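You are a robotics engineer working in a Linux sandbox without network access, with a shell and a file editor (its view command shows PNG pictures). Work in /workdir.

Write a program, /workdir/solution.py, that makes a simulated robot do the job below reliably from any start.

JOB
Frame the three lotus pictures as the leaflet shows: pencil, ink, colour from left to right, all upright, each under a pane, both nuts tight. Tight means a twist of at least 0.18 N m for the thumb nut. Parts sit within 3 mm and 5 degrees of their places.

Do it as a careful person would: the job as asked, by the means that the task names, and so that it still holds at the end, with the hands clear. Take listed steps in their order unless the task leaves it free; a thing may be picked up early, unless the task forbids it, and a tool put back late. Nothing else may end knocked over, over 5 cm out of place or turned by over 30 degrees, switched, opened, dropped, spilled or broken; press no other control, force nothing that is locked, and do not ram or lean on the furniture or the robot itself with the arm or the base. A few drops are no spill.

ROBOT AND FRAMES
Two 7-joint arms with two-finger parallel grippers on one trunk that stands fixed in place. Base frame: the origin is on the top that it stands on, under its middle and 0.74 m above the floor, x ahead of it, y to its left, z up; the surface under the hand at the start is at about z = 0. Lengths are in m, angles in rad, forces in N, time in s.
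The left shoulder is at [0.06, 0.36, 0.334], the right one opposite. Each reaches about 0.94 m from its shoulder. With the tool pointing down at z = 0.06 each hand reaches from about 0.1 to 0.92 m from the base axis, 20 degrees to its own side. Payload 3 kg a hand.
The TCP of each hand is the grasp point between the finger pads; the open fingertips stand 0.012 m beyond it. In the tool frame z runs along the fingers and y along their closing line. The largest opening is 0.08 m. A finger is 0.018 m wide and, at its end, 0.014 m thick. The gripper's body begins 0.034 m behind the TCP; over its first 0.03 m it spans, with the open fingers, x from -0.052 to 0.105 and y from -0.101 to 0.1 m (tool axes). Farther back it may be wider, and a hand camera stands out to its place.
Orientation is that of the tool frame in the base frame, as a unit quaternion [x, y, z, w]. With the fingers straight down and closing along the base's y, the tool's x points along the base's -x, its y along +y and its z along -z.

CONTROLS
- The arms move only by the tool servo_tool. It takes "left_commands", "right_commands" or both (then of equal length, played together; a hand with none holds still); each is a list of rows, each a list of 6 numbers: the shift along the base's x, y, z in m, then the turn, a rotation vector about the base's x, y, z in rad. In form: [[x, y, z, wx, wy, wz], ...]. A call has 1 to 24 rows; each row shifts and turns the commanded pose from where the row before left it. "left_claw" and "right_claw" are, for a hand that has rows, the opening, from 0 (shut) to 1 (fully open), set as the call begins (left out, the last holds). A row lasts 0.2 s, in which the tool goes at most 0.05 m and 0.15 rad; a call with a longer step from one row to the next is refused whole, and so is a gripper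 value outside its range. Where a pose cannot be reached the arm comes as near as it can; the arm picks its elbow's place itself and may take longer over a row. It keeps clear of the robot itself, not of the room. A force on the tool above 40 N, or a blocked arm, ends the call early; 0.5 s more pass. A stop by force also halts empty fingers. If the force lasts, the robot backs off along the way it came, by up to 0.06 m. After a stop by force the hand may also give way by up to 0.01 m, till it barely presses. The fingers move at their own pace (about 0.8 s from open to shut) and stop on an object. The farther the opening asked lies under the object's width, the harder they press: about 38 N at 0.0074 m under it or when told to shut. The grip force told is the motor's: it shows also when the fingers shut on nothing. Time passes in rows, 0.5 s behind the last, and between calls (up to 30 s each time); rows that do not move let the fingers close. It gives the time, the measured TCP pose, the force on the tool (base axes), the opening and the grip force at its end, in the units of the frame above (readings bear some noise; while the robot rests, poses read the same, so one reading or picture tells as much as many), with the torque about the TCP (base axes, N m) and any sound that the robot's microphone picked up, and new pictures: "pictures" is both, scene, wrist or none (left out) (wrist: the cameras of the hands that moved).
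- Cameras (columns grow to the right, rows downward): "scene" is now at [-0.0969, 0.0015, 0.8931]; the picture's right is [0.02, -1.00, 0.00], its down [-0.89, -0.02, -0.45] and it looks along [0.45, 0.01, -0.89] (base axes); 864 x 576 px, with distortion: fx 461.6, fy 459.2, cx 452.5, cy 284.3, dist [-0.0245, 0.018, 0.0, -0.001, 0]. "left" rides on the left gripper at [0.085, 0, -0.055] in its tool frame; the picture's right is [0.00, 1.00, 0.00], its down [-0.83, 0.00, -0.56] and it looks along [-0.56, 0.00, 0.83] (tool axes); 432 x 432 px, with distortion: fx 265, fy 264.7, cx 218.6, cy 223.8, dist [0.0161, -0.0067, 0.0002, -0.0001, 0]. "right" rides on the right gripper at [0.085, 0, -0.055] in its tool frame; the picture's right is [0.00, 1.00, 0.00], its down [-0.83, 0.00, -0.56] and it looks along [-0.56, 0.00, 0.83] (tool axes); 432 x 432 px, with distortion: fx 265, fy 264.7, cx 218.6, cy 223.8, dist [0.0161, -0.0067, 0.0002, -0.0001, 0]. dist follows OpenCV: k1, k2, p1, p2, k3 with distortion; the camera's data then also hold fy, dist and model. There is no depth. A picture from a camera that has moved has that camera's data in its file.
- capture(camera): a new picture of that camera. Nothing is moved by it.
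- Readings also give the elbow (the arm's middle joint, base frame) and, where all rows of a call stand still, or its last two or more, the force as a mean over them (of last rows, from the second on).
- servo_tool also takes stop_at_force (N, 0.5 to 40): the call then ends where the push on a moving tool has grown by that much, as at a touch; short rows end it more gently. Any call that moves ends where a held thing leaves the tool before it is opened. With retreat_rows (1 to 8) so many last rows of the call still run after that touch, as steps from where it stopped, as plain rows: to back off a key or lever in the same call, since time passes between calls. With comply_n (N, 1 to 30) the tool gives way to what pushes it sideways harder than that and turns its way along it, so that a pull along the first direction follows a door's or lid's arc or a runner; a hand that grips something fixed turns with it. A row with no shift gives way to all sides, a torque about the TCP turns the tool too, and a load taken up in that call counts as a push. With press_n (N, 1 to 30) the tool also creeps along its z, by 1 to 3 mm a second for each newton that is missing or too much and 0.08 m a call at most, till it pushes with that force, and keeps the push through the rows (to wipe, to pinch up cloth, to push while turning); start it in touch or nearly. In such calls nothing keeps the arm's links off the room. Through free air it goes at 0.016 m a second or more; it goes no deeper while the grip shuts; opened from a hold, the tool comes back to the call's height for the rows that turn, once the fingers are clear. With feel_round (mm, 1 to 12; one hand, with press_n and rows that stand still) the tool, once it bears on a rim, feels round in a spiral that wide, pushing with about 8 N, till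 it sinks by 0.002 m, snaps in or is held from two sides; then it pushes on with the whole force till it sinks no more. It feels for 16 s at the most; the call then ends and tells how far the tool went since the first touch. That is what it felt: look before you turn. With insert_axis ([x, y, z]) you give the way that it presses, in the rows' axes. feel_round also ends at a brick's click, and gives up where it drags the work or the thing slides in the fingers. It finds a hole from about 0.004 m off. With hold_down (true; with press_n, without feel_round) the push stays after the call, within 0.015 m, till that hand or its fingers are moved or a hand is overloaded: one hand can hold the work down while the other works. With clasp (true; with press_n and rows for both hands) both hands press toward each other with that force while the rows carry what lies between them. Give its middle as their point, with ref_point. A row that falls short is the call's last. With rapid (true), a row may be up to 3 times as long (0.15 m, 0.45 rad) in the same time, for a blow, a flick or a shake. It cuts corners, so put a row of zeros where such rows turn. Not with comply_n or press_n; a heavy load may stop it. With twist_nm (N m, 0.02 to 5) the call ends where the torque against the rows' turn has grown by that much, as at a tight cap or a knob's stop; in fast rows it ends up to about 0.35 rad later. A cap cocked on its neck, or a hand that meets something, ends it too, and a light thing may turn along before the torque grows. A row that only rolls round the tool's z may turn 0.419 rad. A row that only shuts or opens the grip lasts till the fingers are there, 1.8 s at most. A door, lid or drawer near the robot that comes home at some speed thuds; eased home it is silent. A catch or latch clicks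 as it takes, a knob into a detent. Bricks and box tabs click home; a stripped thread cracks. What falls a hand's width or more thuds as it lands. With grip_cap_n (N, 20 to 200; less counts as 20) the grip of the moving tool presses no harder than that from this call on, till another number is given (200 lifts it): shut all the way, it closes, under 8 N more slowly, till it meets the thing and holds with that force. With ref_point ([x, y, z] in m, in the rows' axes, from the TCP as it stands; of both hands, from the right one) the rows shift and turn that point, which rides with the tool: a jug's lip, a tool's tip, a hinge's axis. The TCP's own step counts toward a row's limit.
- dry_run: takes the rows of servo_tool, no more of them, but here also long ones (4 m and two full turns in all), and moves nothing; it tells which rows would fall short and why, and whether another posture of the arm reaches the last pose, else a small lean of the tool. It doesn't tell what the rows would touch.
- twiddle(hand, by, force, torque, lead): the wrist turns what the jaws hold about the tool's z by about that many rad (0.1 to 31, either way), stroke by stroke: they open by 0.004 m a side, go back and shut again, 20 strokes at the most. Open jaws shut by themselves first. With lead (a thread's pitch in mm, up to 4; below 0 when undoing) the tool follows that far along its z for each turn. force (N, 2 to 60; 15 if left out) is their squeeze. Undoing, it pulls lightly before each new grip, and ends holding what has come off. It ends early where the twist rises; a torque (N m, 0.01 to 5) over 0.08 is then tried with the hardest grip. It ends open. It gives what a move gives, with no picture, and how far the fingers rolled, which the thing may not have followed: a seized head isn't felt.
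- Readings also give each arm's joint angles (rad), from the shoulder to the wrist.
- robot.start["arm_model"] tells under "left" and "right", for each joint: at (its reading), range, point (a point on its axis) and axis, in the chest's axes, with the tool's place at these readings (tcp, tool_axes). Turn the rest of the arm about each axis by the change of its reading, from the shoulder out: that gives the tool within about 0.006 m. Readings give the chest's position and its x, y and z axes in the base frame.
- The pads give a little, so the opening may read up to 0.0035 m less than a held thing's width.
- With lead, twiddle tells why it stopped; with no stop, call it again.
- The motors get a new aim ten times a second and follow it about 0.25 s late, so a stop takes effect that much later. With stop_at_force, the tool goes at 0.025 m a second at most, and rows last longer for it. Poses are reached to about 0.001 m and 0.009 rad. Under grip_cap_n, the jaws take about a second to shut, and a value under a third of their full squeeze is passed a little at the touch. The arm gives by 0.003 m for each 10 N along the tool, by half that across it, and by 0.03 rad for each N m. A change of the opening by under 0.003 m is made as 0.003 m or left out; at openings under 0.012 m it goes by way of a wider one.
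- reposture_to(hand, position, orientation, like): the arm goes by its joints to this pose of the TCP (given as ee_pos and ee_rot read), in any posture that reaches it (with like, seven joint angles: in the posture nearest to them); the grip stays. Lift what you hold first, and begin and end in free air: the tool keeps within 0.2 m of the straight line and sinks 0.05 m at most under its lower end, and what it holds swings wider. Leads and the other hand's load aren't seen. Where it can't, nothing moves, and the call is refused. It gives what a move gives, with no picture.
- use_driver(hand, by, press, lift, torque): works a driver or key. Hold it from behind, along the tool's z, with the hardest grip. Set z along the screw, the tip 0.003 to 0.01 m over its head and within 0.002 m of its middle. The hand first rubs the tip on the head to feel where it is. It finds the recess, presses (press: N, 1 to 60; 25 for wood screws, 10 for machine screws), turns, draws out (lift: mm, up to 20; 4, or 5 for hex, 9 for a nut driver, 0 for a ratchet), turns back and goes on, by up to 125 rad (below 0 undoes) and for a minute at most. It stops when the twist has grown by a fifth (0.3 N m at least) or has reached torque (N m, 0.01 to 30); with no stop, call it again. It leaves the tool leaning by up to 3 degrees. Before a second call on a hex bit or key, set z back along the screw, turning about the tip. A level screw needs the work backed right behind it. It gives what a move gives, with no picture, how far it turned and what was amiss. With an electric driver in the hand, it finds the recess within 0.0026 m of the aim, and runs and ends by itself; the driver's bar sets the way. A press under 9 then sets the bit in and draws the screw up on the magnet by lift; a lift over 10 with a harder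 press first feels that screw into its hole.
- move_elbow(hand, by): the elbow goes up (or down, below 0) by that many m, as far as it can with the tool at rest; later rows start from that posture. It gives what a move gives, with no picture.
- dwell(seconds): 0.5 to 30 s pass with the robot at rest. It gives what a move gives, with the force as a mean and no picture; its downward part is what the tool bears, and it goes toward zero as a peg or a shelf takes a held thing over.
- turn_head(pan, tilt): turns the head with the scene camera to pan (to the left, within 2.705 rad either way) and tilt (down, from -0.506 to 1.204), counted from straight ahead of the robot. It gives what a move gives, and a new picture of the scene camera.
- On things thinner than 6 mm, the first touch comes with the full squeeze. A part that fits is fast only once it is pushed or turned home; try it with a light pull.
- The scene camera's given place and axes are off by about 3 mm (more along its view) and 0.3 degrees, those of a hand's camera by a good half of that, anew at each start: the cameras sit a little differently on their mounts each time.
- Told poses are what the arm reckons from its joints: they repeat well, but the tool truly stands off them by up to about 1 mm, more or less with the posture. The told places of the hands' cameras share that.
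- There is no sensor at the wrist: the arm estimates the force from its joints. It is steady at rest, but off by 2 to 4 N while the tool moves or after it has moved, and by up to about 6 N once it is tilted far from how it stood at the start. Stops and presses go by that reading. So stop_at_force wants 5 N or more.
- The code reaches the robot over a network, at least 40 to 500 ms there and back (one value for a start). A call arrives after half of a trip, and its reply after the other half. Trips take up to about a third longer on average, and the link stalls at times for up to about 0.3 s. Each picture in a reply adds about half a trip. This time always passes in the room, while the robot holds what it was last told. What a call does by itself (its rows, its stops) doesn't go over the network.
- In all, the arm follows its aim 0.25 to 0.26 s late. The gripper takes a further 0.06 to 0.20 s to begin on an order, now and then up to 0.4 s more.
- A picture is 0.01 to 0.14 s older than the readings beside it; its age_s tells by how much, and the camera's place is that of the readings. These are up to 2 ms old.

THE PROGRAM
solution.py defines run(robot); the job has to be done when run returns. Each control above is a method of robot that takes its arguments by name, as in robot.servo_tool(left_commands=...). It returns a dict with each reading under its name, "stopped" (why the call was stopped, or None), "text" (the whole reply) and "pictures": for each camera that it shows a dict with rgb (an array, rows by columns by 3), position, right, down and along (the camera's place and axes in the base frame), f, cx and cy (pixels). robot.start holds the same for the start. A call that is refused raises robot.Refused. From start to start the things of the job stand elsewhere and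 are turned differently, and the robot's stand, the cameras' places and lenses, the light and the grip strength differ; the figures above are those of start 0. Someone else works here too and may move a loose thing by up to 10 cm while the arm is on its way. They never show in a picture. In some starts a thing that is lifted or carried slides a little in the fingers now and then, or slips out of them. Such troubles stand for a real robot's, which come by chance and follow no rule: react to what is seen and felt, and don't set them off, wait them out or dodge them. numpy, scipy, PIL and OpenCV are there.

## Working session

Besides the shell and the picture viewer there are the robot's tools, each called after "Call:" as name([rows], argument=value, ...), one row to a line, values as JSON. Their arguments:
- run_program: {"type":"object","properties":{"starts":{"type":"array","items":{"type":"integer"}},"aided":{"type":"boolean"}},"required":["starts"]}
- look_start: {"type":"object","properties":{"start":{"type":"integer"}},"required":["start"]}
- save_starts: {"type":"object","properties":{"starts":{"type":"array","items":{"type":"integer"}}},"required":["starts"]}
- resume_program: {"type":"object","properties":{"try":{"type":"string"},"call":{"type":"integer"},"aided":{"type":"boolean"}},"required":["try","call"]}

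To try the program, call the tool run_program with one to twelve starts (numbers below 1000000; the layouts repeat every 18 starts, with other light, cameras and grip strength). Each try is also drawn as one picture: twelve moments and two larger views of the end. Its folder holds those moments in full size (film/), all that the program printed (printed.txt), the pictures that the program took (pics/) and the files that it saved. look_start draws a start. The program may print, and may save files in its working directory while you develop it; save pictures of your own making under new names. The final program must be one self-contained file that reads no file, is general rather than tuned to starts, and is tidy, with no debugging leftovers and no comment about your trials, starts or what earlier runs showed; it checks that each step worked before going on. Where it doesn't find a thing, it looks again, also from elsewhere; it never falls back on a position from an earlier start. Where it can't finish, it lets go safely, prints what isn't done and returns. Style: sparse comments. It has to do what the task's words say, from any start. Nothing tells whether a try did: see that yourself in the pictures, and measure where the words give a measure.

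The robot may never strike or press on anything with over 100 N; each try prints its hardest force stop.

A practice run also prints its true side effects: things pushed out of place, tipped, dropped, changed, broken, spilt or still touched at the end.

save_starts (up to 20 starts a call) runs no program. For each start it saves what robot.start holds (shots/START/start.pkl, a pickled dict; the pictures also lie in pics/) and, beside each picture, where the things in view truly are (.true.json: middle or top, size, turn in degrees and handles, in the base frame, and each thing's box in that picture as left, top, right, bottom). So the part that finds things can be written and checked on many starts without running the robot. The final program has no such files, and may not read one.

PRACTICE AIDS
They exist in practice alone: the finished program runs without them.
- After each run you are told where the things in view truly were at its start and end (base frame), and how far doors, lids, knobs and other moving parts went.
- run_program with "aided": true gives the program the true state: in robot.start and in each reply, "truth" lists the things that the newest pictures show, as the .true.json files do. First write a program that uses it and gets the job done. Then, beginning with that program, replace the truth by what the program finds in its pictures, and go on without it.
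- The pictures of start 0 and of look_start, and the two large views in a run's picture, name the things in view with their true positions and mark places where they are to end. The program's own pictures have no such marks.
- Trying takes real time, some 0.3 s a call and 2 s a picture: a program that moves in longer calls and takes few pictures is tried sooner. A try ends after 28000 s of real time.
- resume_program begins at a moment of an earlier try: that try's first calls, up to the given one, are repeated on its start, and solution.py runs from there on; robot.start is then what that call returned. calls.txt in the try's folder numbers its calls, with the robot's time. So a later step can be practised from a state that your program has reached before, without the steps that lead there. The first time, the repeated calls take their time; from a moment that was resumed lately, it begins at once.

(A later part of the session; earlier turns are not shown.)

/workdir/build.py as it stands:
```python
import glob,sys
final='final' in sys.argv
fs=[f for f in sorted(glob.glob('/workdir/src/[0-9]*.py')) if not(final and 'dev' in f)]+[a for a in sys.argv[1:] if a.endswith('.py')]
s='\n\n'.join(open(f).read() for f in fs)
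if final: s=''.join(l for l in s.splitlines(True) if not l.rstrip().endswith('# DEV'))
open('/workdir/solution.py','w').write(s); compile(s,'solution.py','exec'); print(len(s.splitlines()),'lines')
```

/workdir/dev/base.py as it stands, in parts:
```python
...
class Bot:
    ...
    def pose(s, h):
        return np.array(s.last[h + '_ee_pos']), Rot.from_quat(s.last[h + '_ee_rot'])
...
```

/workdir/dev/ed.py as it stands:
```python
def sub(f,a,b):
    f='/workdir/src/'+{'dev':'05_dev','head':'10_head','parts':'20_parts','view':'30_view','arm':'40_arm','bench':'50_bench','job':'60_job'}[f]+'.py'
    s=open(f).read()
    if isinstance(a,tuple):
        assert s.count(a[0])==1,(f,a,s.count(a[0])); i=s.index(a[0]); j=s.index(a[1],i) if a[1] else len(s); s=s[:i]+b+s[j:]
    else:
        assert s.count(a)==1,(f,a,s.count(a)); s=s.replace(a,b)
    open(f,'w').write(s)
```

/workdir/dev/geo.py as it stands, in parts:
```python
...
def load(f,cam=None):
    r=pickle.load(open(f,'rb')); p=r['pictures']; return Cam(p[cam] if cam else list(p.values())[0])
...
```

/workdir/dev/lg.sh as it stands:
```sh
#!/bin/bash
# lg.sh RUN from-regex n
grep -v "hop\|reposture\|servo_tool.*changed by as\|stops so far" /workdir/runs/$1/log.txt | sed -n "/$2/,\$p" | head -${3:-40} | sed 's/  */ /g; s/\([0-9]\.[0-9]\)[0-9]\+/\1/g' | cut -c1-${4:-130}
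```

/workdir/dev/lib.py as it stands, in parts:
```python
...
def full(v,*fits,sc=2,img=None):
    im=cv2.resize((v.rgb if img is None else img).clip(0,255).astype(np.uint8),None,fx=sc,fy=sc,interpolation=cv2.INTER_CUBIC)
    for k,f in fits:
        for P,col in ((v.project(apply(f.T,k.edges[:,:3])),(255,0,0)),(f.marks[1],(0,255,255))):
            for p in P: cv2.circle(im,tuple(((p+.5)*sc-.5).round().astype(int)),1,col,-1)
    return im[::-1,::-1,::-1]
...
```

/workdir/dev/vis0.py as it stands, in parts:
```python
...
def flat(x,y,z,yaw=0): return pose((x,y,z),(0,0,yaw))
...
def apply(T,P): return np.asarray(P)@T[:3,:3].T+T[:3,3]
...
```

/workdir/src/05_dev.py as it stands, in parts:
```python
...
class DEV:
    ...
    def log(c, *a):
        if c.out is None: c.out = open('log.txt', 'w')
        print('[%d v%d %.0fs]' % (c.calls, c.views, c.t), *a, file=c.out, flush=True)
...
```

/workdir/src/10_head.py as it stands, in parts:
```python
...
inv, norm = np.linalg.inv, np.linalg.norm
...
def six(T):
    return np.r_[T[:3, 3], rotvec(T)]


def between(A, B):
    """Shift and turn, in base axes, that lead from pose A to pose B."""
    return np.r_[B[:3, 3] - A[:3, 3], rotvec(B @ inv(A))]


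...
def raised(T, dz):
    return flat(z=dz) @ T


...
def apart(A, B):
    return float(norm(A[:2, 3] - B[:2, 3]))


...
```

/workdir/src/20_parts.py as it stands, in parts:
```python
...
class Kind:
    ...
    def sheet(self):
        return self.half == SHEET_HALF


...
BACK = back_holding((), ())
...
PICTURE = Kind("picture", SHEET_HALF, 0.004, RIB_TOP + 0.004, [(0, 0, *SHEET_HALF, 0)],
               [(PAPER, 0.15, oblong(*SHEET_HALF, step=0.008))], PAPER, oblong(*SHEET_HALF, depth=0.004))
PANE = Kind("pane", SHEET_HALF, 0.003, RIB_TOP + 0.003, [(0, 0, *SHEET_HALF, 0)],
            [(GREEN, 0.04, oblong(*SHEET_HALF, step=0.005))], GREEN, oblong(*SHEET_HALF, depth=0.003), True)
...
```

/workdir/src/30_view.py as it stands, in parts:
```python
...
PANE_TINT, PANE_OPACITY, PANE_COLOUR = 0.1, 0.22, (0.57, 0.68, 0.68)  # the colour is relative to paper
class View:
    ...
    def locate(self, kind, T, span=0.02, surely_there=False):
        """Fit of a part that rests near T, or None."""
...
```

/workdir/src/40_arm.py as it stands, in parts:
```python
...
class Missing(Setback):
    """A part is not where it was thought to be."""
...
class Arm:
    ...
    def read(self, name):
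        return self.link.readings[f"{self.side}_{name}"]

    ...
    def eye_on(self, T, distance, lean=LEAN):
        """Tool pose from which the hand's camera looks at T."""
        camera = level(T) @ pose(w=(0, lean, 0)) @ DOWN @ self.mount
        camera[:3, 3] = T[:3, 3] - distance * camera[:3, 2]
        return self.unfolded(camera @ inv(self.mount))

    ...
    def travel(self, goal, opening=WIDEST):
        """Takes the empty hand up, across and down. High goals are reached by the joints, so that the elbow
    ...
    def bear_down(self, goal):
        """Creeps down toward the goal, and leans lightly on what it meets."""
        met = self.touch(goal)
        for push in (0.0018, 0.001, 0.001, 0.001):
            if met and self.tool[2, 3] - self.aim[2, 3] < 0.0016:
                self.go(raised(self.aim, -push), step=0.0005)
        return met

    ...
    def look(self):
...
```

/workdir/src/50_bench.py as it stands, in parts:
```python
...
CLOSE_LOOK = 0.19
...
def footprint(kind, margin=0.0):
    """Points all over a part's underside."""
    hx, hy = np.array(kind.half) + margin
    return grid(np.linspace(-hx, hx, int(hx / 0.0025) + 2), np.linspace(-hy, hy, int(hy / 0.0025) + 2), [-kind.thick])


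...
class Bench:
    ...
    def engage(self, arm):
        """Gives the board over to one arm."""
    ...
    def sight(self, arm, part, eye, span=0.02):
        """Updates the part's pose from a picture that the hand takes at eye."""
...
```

View /workdir/pics/a.png

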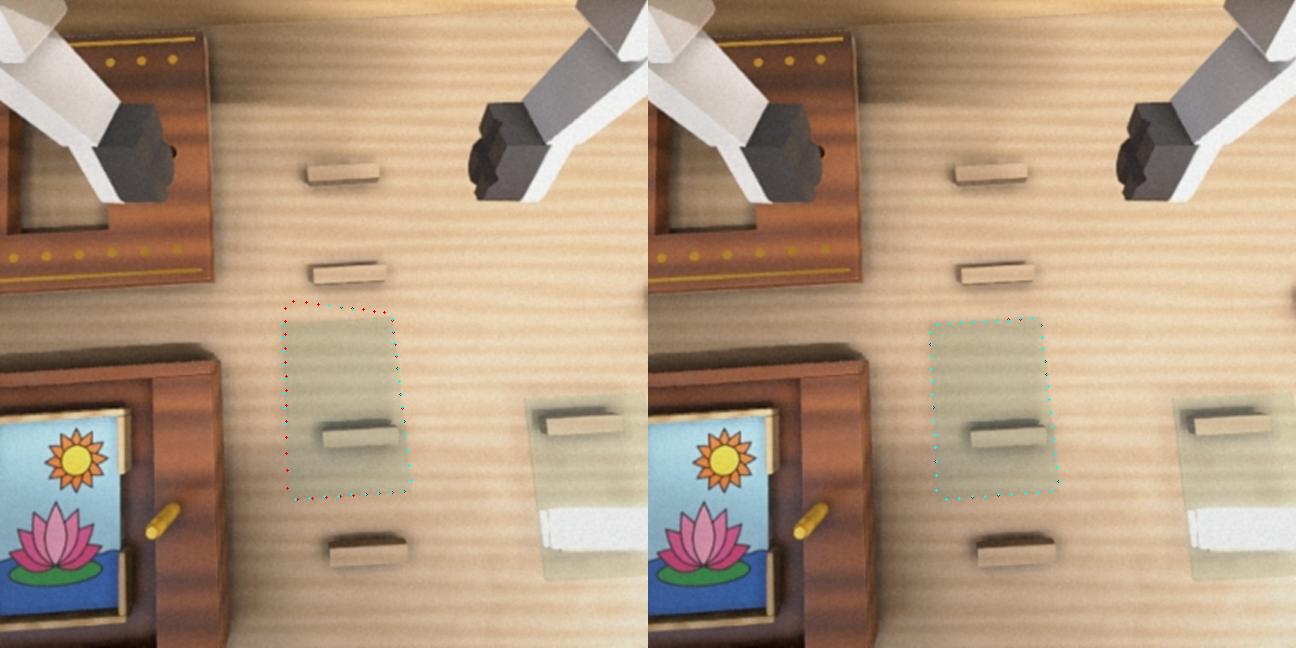

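```bash
cd /workdir/dev && cat > e1.py <<'EOF'
from ed import sub
sub('arm', '''        self.load = self.grip = self.hold = None
''', '''        self.load = self.grip = self.hold = None
        self.overrun = np.zeros(3)
''')
sub('arm', '''            if stopped:
                self.aim = self.tool
                return stopped
''', '''            if stopped:
                trail = np.cumsum([[0] * 6] + rows, 0)[:, :3]
                last = norm(trail - between(self.aim, self.tool)[:3], axis=1).argmin()
                self.aim, self.overrun = self.tool, trail[last] - trail[max(last - 2, 0)]
                return stopped
''')
sub('job', "            arm.load.T = arm.tool @ arm.hold\n", "            arm.load.T = pose(-arm.overrun) @ arm.tool @ arm.hold\n")
sub('job', '''        arm.bear_down(raised(edge, -0.012))
''', '''        if not arm.bear_down(raised(edge, -0.01)):
            raise Missing(f"the {sheet.kind.name} is not felt where it was seen")
''')
sub('bench', ('''        try:
            view, _ = self.sight(self.engage(arm)''', '''        if part.kind is PICTURE:
            part.name'''), '''        self.engage(arm)
        view = self.look_closely(arm, part, 0.045)
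        if not view:
            self.mistaken.append(part)
            raise Missing(f"the {part.kind.name} is not where it was")
''')
sub('bench', '''    def plan_of_back(self''', '''    def look_closely(self, arm, part, span, surely_there=False):
        """Updates the part's pose, from a second side if in doubt. Returns the view that shows it best, if any."""
        best_view, best_support = None, 0
        for yaw in (0, -0.6 * arm.sign):
            arm.travel(arm.eye_on(flat(*part.T[:3, 3], yaw), CLOSE_LOOK))
            view = arm.look()
            fit = view.locate(part.kind, part.T, span, surely_there)
            if fit and fit.support > best_support:
                DEV.log("  sight", arm.side, part.kind.name, six(fit.T) * 1e3, "moved", between(part.T, fit.T) * 1e3, "%.2f" % fit.support)  # DEV
                best_view, best_support, part.T = view, fit.support, fit.T
            if best_support > SURE_SUPPORT:
                break
        return best_view

    def plan_of_back(self''')
sub('bench', '''            arm.travel(arm.eye_on(pose(pane.T[:3, 3]), CLOSE_LOOK))
            pane.T = (arm.look().locate(PANE, pane.T, 0.014, surely_there=True) or pane).T
''', '''            if any(part.kind is PANE and apart(part.T, pane.T) < 0.015 for part in self.mistaken):
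                return False
            self.look_closely(arm, pane, 0.014, surely_there=True)
''')
sub('bench', "self.watch = arm, y, self.plan_of_back(arm, y)[0]", "self.watch = arm, y, self.plan_of_back(arm, y)[0], self.back.T")
sub('bench', '''        arm, y, before = self.watch
        now, eye = self.plan_of_back(self.engage(arm), y)
        change = now - before
''', '''        arm, y, before, back_then = self.watch
        now, eye = self.plan_of_back(self.engage(arm), y)
        change = now - before
        if abs(apply(self.back.T, footprint(BACK)) - apply(back_then, footprint(BACK))).max() > 0.004:
            change[:88] = change[-88:] = change[:, :70] = change[:, -70:] = np.nan  # what lies round it has shifted
''')
sub('view', "PANE_TINT, PANE_OPACITY", "LEAST_SUPPORT, SURE_SUPPORT = 0.65, 0.85  # share of a part's edges that a picture bears out\nPANE_TINT, PANE_OPACITY")
sub('view', "if fit.support > 0.85:", "if fit.support > SURE_SUPPORT:")
sub('view', "if best.support < 0.65:", "if best.support < LEAST_SUPPORT:")
sub('job', "if fit.support < 0.65:", "if fit.support < LEAST_SUPPORT:")
sub('dev', "r = plain(**{h + '_commands': [[0] * 6]}); c.calls += 2\n            c.log('DROPPED', c.arm.load.kind.name, six(inv(c.job.bench.back.T) @ c.arm.tool @ c.arm.hold) * 1e3)",
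 "r = plain(**{h + '_commands': [[0] * 6]}); c.calls += 3\n            c.log('DROPPED', c.arm.load.kind.name, apply(inv(c.job.bench.back.T), r[h + '_ee_pos']) * 1e3)\n            r = plain(**{h + '_commands': a[h + '_commands'][len(rows):len(rows) + 2] or [[0] * 6]})")
EOF
python e1.py && cd .. && cat > dev/x_drop.py <<'EOF'
DEV.DROP = {'picture': 1, 'pane': 1}; DEV.ROWS = (4, 34); DEV.EACH = 1; DEV.MOST = 6
class Job(Job):
    def steps_left(self): return super().steps_left()[:-4]
EOF
python build.py dev/x_drop.py
```

```text
1364 lines
```

Call:
run_program(starts=[27,26,28,30,31,33])

```text
start 27: the program ran to its end; ended at 1211 s after 666 calls; force stops 0; side effects: none; picture: runs/039_start27/film.png
truly, at the start (base frame, m): frame back middle [0.181, -0.095, 0.029], turned -82.0 degrees; pencil picture middle [0.366, 0.136, 0.017], turned -87.0 degrees; acrylic pane middle [0.389, -0.294, 0.017], turned -87.0 degrees; ink picture middle [0.23, 0.234, 0.017], turned -87.0 degrees; acrylic pane middle [0.264, -0.405, 0.017], turned -87.0 degrees; colour picture middle [0.236, 0.129, 0.017], turned -87.0 degrees; acrylic pane middle [0.259, -0.301, 0.017], turned -87.0 degrees; frame front middle [0.412, -0.077, 0.02], turned -87.0 degrees; thumb nut middle [0.309, 0.343, 0.007], turned -60.0 degrees; thumb nut middle [0.343, -0.46, 0.015], turned 65.0 degrees; framing leaflet middle [0.633, -0.048, 0.133], turned -90.0 degrees; framing board middle [0.332, -0.081, 0.008], turned -87.0 degrees; painting t-shirt middle [0.218, -0.826, 0.026], its own corners (two of the hem, then the upper outer ends) [[0.235, -0.834, 0.001], [0.201, -0.775, 0.001], [0.179, -0.739, 0.005], [0.284, -0.899, 0.001]], the middle of its top edge [0.217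, -0.711, 0.001], 24% lying open
truly, at the end (base frame, m): frame back middle [0.251, -0.09, 0.029], turned -87.0 degrees; pencil picture middle [0.248, -0.009, 0.022], turned -87.0 degrees; acrylic pane middle [0.389, -0.294, 0.017], turned -87.0 degrees; ink picture middle [0.252, -0.089, 0.022], turned -87.0 degrees; acrylic pane middle [0.264, -0.406, 0.017], turned -87.0 degrees; colour picture middle [0.238, 0.102, 0.015], turned -86.0 degrees; acrylic pane middle [0.259, -0.301, 0.017], turned -87.0 degrees; frame front middle [0.412, -0.077, 0.02], turned -87.0 degrees; thumb nut middle [0.309, 0.343, 0.007], turned -60.0 degrees; thumb nut middle [0.343, -0.461, 0.015], turned 65.0 degrees
Setback: the picture slipped out of the fingers
Setback: the picture slipped out of the fingers
Setback: the grip missed the picture
Setback: something is in the way of the picture
Setback: something is in the way of the picture
Setback: something is in the way of the picture
Setback: something is in the way of the picture
Setback: the grip missed the picture
Setback: something is in the way of the picture
Setback: something is in the way of the picture
Setback: something is in the way of the picture
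Setback: something is in the way of the picture
Setback: the grip missed the picture
Setback: something is in the way of the picture
Setback: something is in the way of the picture
Setback: the grip missed the picture
Setback: something is in the way of the picture
Setback: something is in the way of the picture
Setback: something is in the way of the picture
Setback: the grip missed the picture
Setback: something is in the way of the picture
Setback: something is in the way of the picture
Not done: colour picture, pane on the pencil picture, pane on the ink picture, pane on the colour picture

start 26: the program ran to its end; ended at 650 s after 418 calls; force stops 0; side effects: none; picture: runs/039_start26/film.png
truly, at the start (base frame, m): frame back middle [0.182, 0.037, 0.029], turned -96.0 degrees; pencil picture middle [0.384, 0.252, 0.017], turned -92.0 degrees; acrylic pane middle [0.371, -0.178, 0.017], turned -92.0 degrees; ink picture middle [0.258, 0.361, 0.017], turned -92.0 degrees; acrylic pane middle [0.238, -0.279, 0.017], turned -92.0 degrees; colour picture middle [0.254, 0.256, 0.017], turned -92.0 degrees; acrylic pane middle [0.241, -0.174, 0.017], turned -92.0 degrees; frame front middle [0.413, 0.036, 0.02], turned -92.0 degrees; thumb nut middle [0.425, 0.42, 0.015], turned 117.0 degrees; thumb nut middle [0.404, -0.29, 0.015], turned -105.0 degrees; framing leaflet middle [0.631, 0.011, 0.133], turned -90.0 degrees; framing board middle [0.333, 0.038, 0.008], turned -92.0 degrees
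truly, at the end (base frame, m): frame back middle [0.249, 0.04, 0.029], turned -92.0 degrees; pencil picture middle [0.253, 0.121, 0.022], turned -92.0 degrees; acrylic pane middle [0.253, 0.12, 0.026], turned -92.0 degrees; ink picture middle [0.25, 0.04, 0.022], turned -92.0 degrees; acrylic pane middle [0.247, -0.04, 0.026], turned -92.0 degrees; colour picture middle [0.247, -0.04, 0.022], turned -92.0 degrees; acrylic pane middle [0.25, 0.04, 0.026], turned -92.0 degrees; frame front middle [0.413, 0.036, 0.02], turned -92.0 degrees; thumb nut middle [0.425, 0.42, 0.015], turned 117.0 degrees; thumb nut middle [0.404, -0.29, 0.015], turned -105.0 degrees
Setback: the picture slipped out of the fingers
Setback: the picture slipped out of the fingers
Setback: the picture slipped out of the fingers
Setback: the pane slipped out of the fingers
Setback: the pane slipped out of the fingers
Setback: the pane slipped out of the fingers
The pictures are framed.

start 28: the program ran to its end; ended at 683 s after 450 calls; force stops 0; side effects: none; picture: runs/039_start28/film.png
truly, at the start (base frame, m): frame back middle [0.207, 0.062, 0.029], turned 83.0 degrees; pencil picture middle [0.393, 0.295, 0.017], turned -90.0 degrees; acrylic pane middle [0.395, -0.135, 0.017], turned -90.0 degrees; ink picture middle [0.263, 0.4, 0.017], turned -90.0 degrees; acrylic pane middle [0.265, -0.24, 0.017], turned -90.0 degrees; colour picture middle [0.263, 0.295, 0.017], turned -90.0 degrees; acrylic pane middle [0.265, -0.135, 0.017], turned -90.0 degrees; frame front middle [0.429, 0.08, 0.02], turned -90.0 degrees; thumb nut middle [0.428, 0.442, 0.015], turned 81.0 degrees; thumb nut middle [0.395, -0.287, 0.015], turned -40.0 degrees; framing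 leaflet middle [0.626, 0.081, 0.133], turned -91.0 degrees; framing board middle [0.349, 0.08, 0.008], turned -90.0 degrees
truly, at the end (base frame, m): frame back middle [0.267, 0.081, 0.029], turned 90.0 degrees; pencil picture middle [0.268, 0.162, 0.022], turned -90.0 degrees; acrylic pane middle [0.267, 0.162, 0.026], turned -90.0 degrees; ink picture middle [0.268, 0.082, 0.022], turned -90.0 degrees; acrylic pane middle [0.267, 0.001, 0.026], turned -90.0 degrees; colour picture middle [0.268, 0.002, 0.022], turned -90.0 degrees; acrylic pane middle [0.267, 0.081, 0.026], turned -90.0 degrees; frame front middle [0.429, 0.08, 0.02], turned -90.0 degrees; thumb nut middle [0.428, 0.442, 0.015], turned 81.0 degrees; thumb nut middle [0.395, -0.287, 0.015], turned -40.0 degrees
Setback: the picture slipped out of the fingers
Setback: the picture slipped out of the fingers
Setback: the picture slipped out of the fingers
Setback: the pane slipped out of the fingers
Setback: the pane slipped out of the fingers
Setback: the pane slipped out of the fingers
The pictures are framed.

start 30: the program ran to its end; ended at 567 s after 409 calls; force stops 0; side effects: none; picture: runs/039_start30/film.png
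truly, at the start (base frame, m): frame back middle [0.266, 0.035, 0.029], turned -90.0 degrees; pencil picture middle [0.396, 0.25, 0.017], turned -90.0 degrees; acrylic pane middle [0.397, -0.18, 0.017], turned -90.0 degrees; ink picture middle [0.265, 0.355, 0.017], turned -90.0 degrees; acrylic pane middle [0.268, -0.285, 0.017], turned -90.0 degrees; colour picture middle [0.266, 0.25, 0.017], turned -90.0 degrees; acrylic pane middle [0.267, -0.18, 0.017], turned -90.0 degrees; frame front middle [0.431, 0.036, 0.02], turned -90.0 degrees; thumb nut middle [0.358, 0.336, 0.015], turned 6.0 degrees; thumb nut middle [0.393, -0.239, 0.015], turned -34.0 degrees; framing leaflet middle [0.63, 0.026, 0.133], turned -91.0 degrees; framing board middle [0.351, 0.035, 0.008], turned -90.0 degrees
truly, at the end (base frame, m): frame back middle [0.267, 0.032, 0.029], turned -90.0 degrees; pencil picture middle [0.267, 0.113, 0.022], turned -90.0 degrees; acrylic pane middle [0.267, 0.113, 0.026], turned -90.0 degrees; ink picture middle [0.268, 0.033, 0.022], turned -90.0 degrees; acrylic pane middle [0.268, -0.047, 0.026], turned -90.0 degrees; colour picture middle [0.268, -0.047, 0.022], turned -90.0 degrees; acrylic pane middle [0.267, 0.033, 0.026], turned -90.0 degrees; frame front middle [0.432, 0.036, 0.02], turned -90.0 degrees; thumb nut middle [0.358, 0.336, 0.015], turned 6.0 degrees; thumb nut middle [0.393, -0.239, 0.015], turned -34.0 degrees
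Setback: the picture slipped out of the fingers
Setback: the picture slipped out of the fingers
Setback: the picture slipped out of the fingers
Setback: the pane slipped out of the fingers
Setback: the pane slipped out of the fingers
Setback: the pane slipped out of the fingers
The pictures are framed.

start 31: the program crashed; ended at 391 s after 280 calls; force stops 0; side effects: none; picture: runs/039_start31/film.png
truly, at the start (base frame, m): frame back middle [0.266, -0.063, 0.029], turned -90.0 degrees; pencil picture middle [0.396, 0.152, 0.017], turned -90.0 degrees; acrylic pane middle [0.396, -0.278, 0.017], turned -90.0 degrees; ink picture middle [0.266, 0.257, 0.017], turned -90.0 degrees; acrylic pane middle [0.266, -0.383, 0.017], turned -90.0 degrees; colour picture middle [0.266, 0.152, 0.017], turned -90.0 degrees; acrylic pane middle [0.266, -0.278, 0.017], turned -90.0 degrees; frame front middle [0.431, -0.063, 0.02], turned -90.0 degrees; thumb nut middle [0.346, 0.336, 0.015], turned -167.0 degrees; thumb nut middle [0.373, -0.409, 0.015], turned 132.0 degrees; framing leaflet middle [0.631, 0.033, 0.133], turned -89.0 degrees; framing board middle [0.351, -0.063, 0.008], turned -90.0 degrees
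truly, at the end (base frame, m): frame back middle [0.266, -0.061, 0.029], turned -90.0 degrees; pencil picture middle [0.267, 0.019, 0.022], turned -90.0 degrees; acrylic pane middle [0.267, 0.019, 0.026], turned -90.0 degrees; ink picture middle [0.267, -0.061, 0.022], turned -90.0 degrees; acrylic pane middle [0.266, -0.383, 0.017], turned -90.0 degrees; colour picture middle [0.266, -0.141, 0.022], turned -90.0 degrees; acrylic pane middle [0.336, -0.061, 0.029], turned -90.0 degrees; frame front middle [0.431, -0.063, 0.02], turned -90.0 degrees; thumb nut middle [0.346, 0.336, 0.015], turned -167.0 degrees; thumb nut middle [0.373, -0.409, 0.015], turned 132.0 degrees; framing board middle [0.351, -0.063, 0.008], turned -90.0 degrees; framing leaflet middle [0.631, 0.033, 0.133], turned -89.0 degrees
d out of the fingers
Setback: the picture slipped out of the fingers
Setback: the pane slipped out of the fingers
Setback: the pane slipped out of the fingers
Traceback (most recent call last):
  File "solution.py", line 1343, in run
    steps[0][1]()
    ~~~~~~~~~~~^^
  File "solution.py", line 1264, in lay_pane
    self.lay(pane, name, bench.panes, seats[name], PANE.thick)
    ~~~~~~~~^^^^^^^^^^^^^^^^^^^^^^^^^^^^^^^^^^^^^^^^^^^^^^^^^^
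  File "solution.py", line 1248, in lay
    self.bring(sheet, seat, depth)
    ~~~~~~~~~~^^^^^^^^^^^^^^^^^^^^
  File "solution.py", line 1169, in bring
    self.insert(arm, seat, depth)
    ~~~~~~~~~~~^^^^^^^^^^^^^^^^^^
  File "solution.py", line 1126, in insert
    self.carry(arm, raised(goal @ arm.hold, depth + 0.0075))
    ~~~~~~~~~~^^^^^^^^^^^^^^^^^^^^^^^^^^^^^^^^^^^^^^^^^^^^^^
  File "solution.py", line 1072, in carry
    arm.go(*[raised(T, z - T[2, 3]) for T, z in zip(path, heights)], step=0.025, rest=1)
    ~~~~~~^^^^^^^^^^^^^^^^^^^^^^^^^^^^^^^^^^^^^^^^^^^^^^^^^^^^^^^^^^^^^^^^^^^^^^^^^^^^^^
  File "solution.py", line 626, in go
    raise Setback(f"the {self.load.kind.name} slipped out of the fingers")
<run_path>.Setback: the pane slipped out of the fingers

During handling of the above exception, another exception occurred:

Traceback (most recent call last):
  File "solution.py", line 1359, in run
    Job(robot).run()
    ~~~~~~~~~~~~~~^^
  File "solution.py", line 1349, in run
    self.let_go(arm)
    ~~~~~~~~~~~^^^^^
  File "solution.py", line 1330, in let_go
    arm.set_opening(arm.read("width") + 0.005)
    ~~~~~~~~~~~~~~~^^^^^^^^^^^^^^^^^^^^^^^^^^^
  File "solution.py", line 681, in set_opening
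    self.move(opening=opening, rest=1, grip_cap_n=force)
    ~~~~~~~~~^^^^^^^^^^^^^^^^^^^^^^^^^^^^^^^^^^^^^^^^^^^
  File "solution.py", line 614, in move
    stopped = self.link("servo_tool", **{f"{self.side}_commands": rows[i:i + 24]}, **options)["stopped"]
              ~~~~~~~~~^^^^^^^^^^^^^^^^^^^^^^^^^^^^^^^^^^^^^^^^^^^^^^^^^^^^^^^^^^^^^^^^^^^^^^
  File "solution.py", line 542, in __call__
    reply = getattr(self.robot, control)(**arguments)
  File "solution.py", line 48, in servo_tool
    h = c.arm.side; rows = a[h + '_commands']
                           ~^^^^^^^^^^^^^^^^^
KeyError: 'right_commands'

start 33: the program ran to its end; ended at 649 s after 467 calls; force stops 0; side effects: none; picture: runs/039_start33/film.png
truly, at the start (base frame, m): frame back middle [0.224, 0.036, 0.029], turned -108.0 degrees; pencil picture middle [0.387, 0.244, 0.017], turned -90.0 degrees; acrylic pane middle [0.39, -0.186, 0.017], turned -90.0 degrees; ink picture middle [0.257, 0.348, 0.017], turned -90.0 degrees; acrylic pane middle [0.261, -0.292, 0.017], turned -90.0 degrees; colour picture middle [0.257, 0.243, 0.017], turned -90.0 degrees; acrylic pane middle [0.26, -0.187, 0.017], turned -90.0 degrees; frame front middle [0.424, 0.029, 0.02], turned -90.0 degrees; thumb nut middle [0.337, 0.346, 0.015], turned 49.0 degrees; thumb nut middle [0.429, -0.278, 0.015], turned 143.0 degrees; framing leaflet middle [0.625, 0.032, 0.133], turned -90.0 degrees; framing board middle [0.344, 0.028, 0.008], turned -90.0 degrees
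truly, at the end (base frame, m): frame back middle [0.26, 0.027, 0.029], turned -90.0 degrees; pencil picture middle [0.26, 0.107, 0.022], turned -90.0 degrees; acrylic pane middle [0.39, -0.186, 0.017], turned -90.0 degrees; ink picture middle [0.285, 0.307, 0.014], turned -90.0 degrees; acrylic pane middle [0.261, -0.292, 0.017], turned -90.0 degrees; colour picture middle [0.259, 0.242, 0.017], turned -90.0 degrees; acrylic pane middle [0.26, -0.187, 0.017], turned -90.0 degrees; frame front middle [0.424, 0.029, 0.02], turned -90.0 degrees; thumb nut middle [0.337, 0.346, 0.015], turned 49.0 degrees; thumb nut middle [0.429, -0.278, 0.015], turned 143.0 degrees
Setback: the picture slipped out of the fingers
Not done: ink picture, colour picture, pane on the pencil picture, pane on the ink picture, pane on the colour picture
```

```bash
cd /workdir && dev/lg.sh 039_start27 "BRING picture colour" 44 150 | grep -v "scene\|found"; echo ======; dev/lg.sh 039_start33 "BRING picture ink" 30 150; cd dev; python -c "
from ed import sub
sub('dev','if c.left is None and c.zone is None or not c.arm.load: return','if c.left is None and c.zone is None or not c.arm.load or c.arm.side + \'_commands\' not in a: return')"
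```

```text
[195 v31 305s] BRING picture colour left
[195 v31 305s] ASIDE picture
[199 v32 309s] sight left picture [237.3 109.2 19.1 240.0 12.3 35.2] moved [ 0.0 0.0 -0.0 6.2 -4.3 0.6] 1.0
[199 v32 309s] tight picture (np.float64(0.0), 'back')
[204 v33 327s] sight right picture [237.1 110. 18.5 244.9 9.7 45.1] moved [-0.2 0.7 -0.5 5.0 -3.6 9.4] 1.0
[207 v33 336s] at grip [0.8 0.6 5.8] [-30.8 2. 9.1 -0. 0. ] 0.0 0.0
[208 v33 338s] shut 445 0.4
[208 v33 338s] SETBACK the grip missed the picture
[220 v35 355s] sight left picture [237.5 106.9 18.6 212.4 3.9 71.0] moved [ -1.7 -2.0 -0.3 212.2 9.8 15.5] 1.0
[220 v35 355s] tight picture (np.float64(0.0), 'back')
[220 v35 355s] BRING picture colour left
[220 v35 355s] ASIDE picture
[224 v36 360s] sight left picture [237.9 107.1 18.5 214.8 6.2 70.7] moved [ 0.3 0.2 -0.0 2.3 2.3 -0.1 ] 1.0
[224 v36 360s] tight picture (np.float64(0.0), 'back')
[227 v37 377s] sight left picture [238.1 107.3 18.4 225.9 0.5 73.0] moved [ 0.2 0.1 -0.1 11.2 -5.5 1.7] 1.0
[230 v37 383s] at grip [-0.6 -0.0 29.8] [ 30.8 2. 9.1 -0. 3141.5] 0.0 0.0
[230 v37 383s] SETBACK something is in the way of the picture
[242 v39 402s] sight left picture [237.6 107.0 18.6 212.7 6.3 71.3] moved [ -1.6 -1.9 -0.3 212.4 12.2 15.8] 1.0
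[242 v39 402s] tight picture (np.float64(0.0), 'back')
[242 v39 402s] BRING picture colour left
[242 v39 402s] ASIDE picture
[246 v40 406s] sight left picture [237.7 107.0 18.4 214.6 0.5 70.8] moved [ 0.1 -0.0 -0.1 2.0 -5.5 -1.1] 1.0
[246 v40 406s] tight picture (np.float64(0.0), 'back')
[252 v41 428s] sight right picture [237.9 107.4 17.7 210.9 -2.4 81.9] moved [ 0.2 0.3 -0.7 -3.5 -4.3 10.7] 1.0
[255 v41 433s] at grip [ 0.0 0. 17.5] [ 20.7 -2. 11.8 0. 2951.1] 0.0 0.0
[255 v41 433s] SETBACK something is in the way of the picture
======
[100 v21 140s] BRING picture ink left
[102 v22 142s] sight left picture [256.6 347.6 19.1 -0. -0.1 7.3] moved [ 0.1 -0.0 0.1 -0.0 -0.0 1.1] 1.0
[104 v22 147s] at grip [ 0.9 -0.4 0.3] [ -1.2 0. 11.1 600. 0. ] 0.0 0.0
[105 v22 148s] shut 538 18.4
[109 v22 150s] DROPPED picture [ 26.1 279.9 17.5]
[110 v22 154s] servo_tool left [303.3 279.7 44.3] F [-1.6, 0.9, -1.3] [-0.0 0.0 0.1 ] w 0.0 dev drop
[110 v22 154s] SETBACK the picture slipped out of the fingers
[110 v22 154s] fell [284.5 307.0 12. 0. 0. 2.9]
[116 v23 160s] sight left picture [284.9 306.1 16.3 134.2 0.0 4.7] moved [ 0.4 -0.8 4.3 134.2 0.2 1.8] 1.0
[116 v23 160s] tight picture (np.float64(0.0), 'picture')
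[116 v23 160s] BRING picture ink left
[116 v23 160s] ASIDE picture
[120 v24 164s] sight left picture [257.2 242.9 19.1 0. -0.0 7.0] moved [-0.2 0.2 0.0 0.0 -0.0 2.6] 1.0
[122 v25 166s] sight left picture [257.3 243. 19.1 0.0 -0.1 6.8] moved [ 0.0 0.0 0.0 0.0 -0.0 -0.2] 1.0
[125 v25 173s] at grip [ 0.0 -0.5 0.0] [ -2.7 0. 11. 500. 0. ] 0.0 0.0
[126 v25 174s] shut 541 17.8
[135 v26 187s] sight left picture [284.7 306.2 16.3 133.2 1.5 4.8] moved [ -0.1 0.0 0.4 -24.7 1.2 -1.5] 1.0
[135 v26 187s] tight picture (np.float64(0.0), 'picture')
[135 v26 187s] BRING picture ink left
[135 v26 187s] ASIDE picture
[139 v27 191s] sight left picture [259.5 241.0 19.0 0. -0.0 16.5] moved [ 0.0 0.2 0. 0.0 -0.0 1.5] 1.0
[141 v28 193s] sight left picture [259.8 241.0 19.0 0.0 -0.0 15.5] moved [ 0.2 -0.0 -0. 0.0 -0.0 -1.0] 1.0
[143 v28 198s] at grip [ 0.4 -0.5 0.3] [ -2.7 0. 11. 500. 0. ] 0.0 0.0
[144 v28 199s] shut 541 17.3
[153 v29 212s] sight left picture [284.9 306.4 15.9 125.0 -3.2 4.6] moved [ 0.1 0.3 -0.2 -9.2 -6.2 0.4] 1.0
[153 v29 212s] tight picture (np.float64(0.0), 'picture')
[153 v29 212s] BRING picture ink left
[153 v29 212s] ASIDE picture
[157 v30 216s] sight left picture [259.1 241. 19.1 0. -0.0 8.1] moved [-0.2 0.0 0.0 0.0 -0.0 1.7 ] 1.0
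[159 v31 218s] sight left picture [259.1 240.9 19.1 0.0 -0.0 8.6] moved [ 0.0 -0.0 -0.0 0.0 -0.0 0.4] 1.0
```

```bash
cd /workdir && grep "tight" runs/039_start27/log.txt | head -4 | cut -c1-100; grep "frame again\|sight.*back\|scene back" runs/039_start27/log.txt | sed 's/  */ /g' | sed -n '14,20p' | cut -c1-150; cat > dev/t1.py <<'EOF'
exec(open('/workdir/dev/lib.py').read())
ims=[full(load('039_start27',i),sc=1.4) for i in (32,33)]
sheet(ims,2)
EOF
python dev/t1.py; cat dev/t5.py | head -50
```

```text
[195 v31 305s]   tight picture (np.float64(0.0175), 'back')
[199 v32 309s]   tight picture (np.float64(0.0147), 'back')
[220 v35 355s]   tight picture (np.float64(0.0174), 'back')
[224 v36 360s]   tight picture (np.float64(0.0175), 'back')
[48 v14 66s] sight left back [180.9 -95.71 26.96 0.13 -0.05 134.61] moved [ 0.03 -0.16 -0.02 -0.21 2.74 0.05] 0.97
[50 v15 69s] sight left back [180.6 -95.61 26.87 -0.09 -0.24 133.93] moved [-0.31 0.09 -0.08 -0.21 -0.2 -0.68] 0.97
[62 v16 91s] sight left back [251.14 -85.78 26.91 0.23 0.02 51.31] moved [ 0.43 0.17 -0.13 4.24 0.36 -2.53] 0.97
[94 v21 137s] frame again [ 0.48 -0.02 0.18 0.08 0.23 0.18] 1.00 37
[156 v26 239s] scene back 0.76 (250 -84 4)
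[169 v29 264s] frame again [ 0.5 0.27 -0.01 0.19 0.04 2.84] 1.00 53
[216 v34 348s] scene back 0.77 (250 -84 2)
from lib import *
I=(35,38,41,45,51)
ims=[full(load('022_start11',i),sc=2.5)[300:660,600:960] for i in I]
ims+=[cv2.resize(cv2.imread(f'../runs/022_start11/d{i:03d}.png')[:150,291:],(360,360)) for i in I]
sheet([cv2.resize(i,None,fx=.8,fy=.8) for i in ims],5)
```

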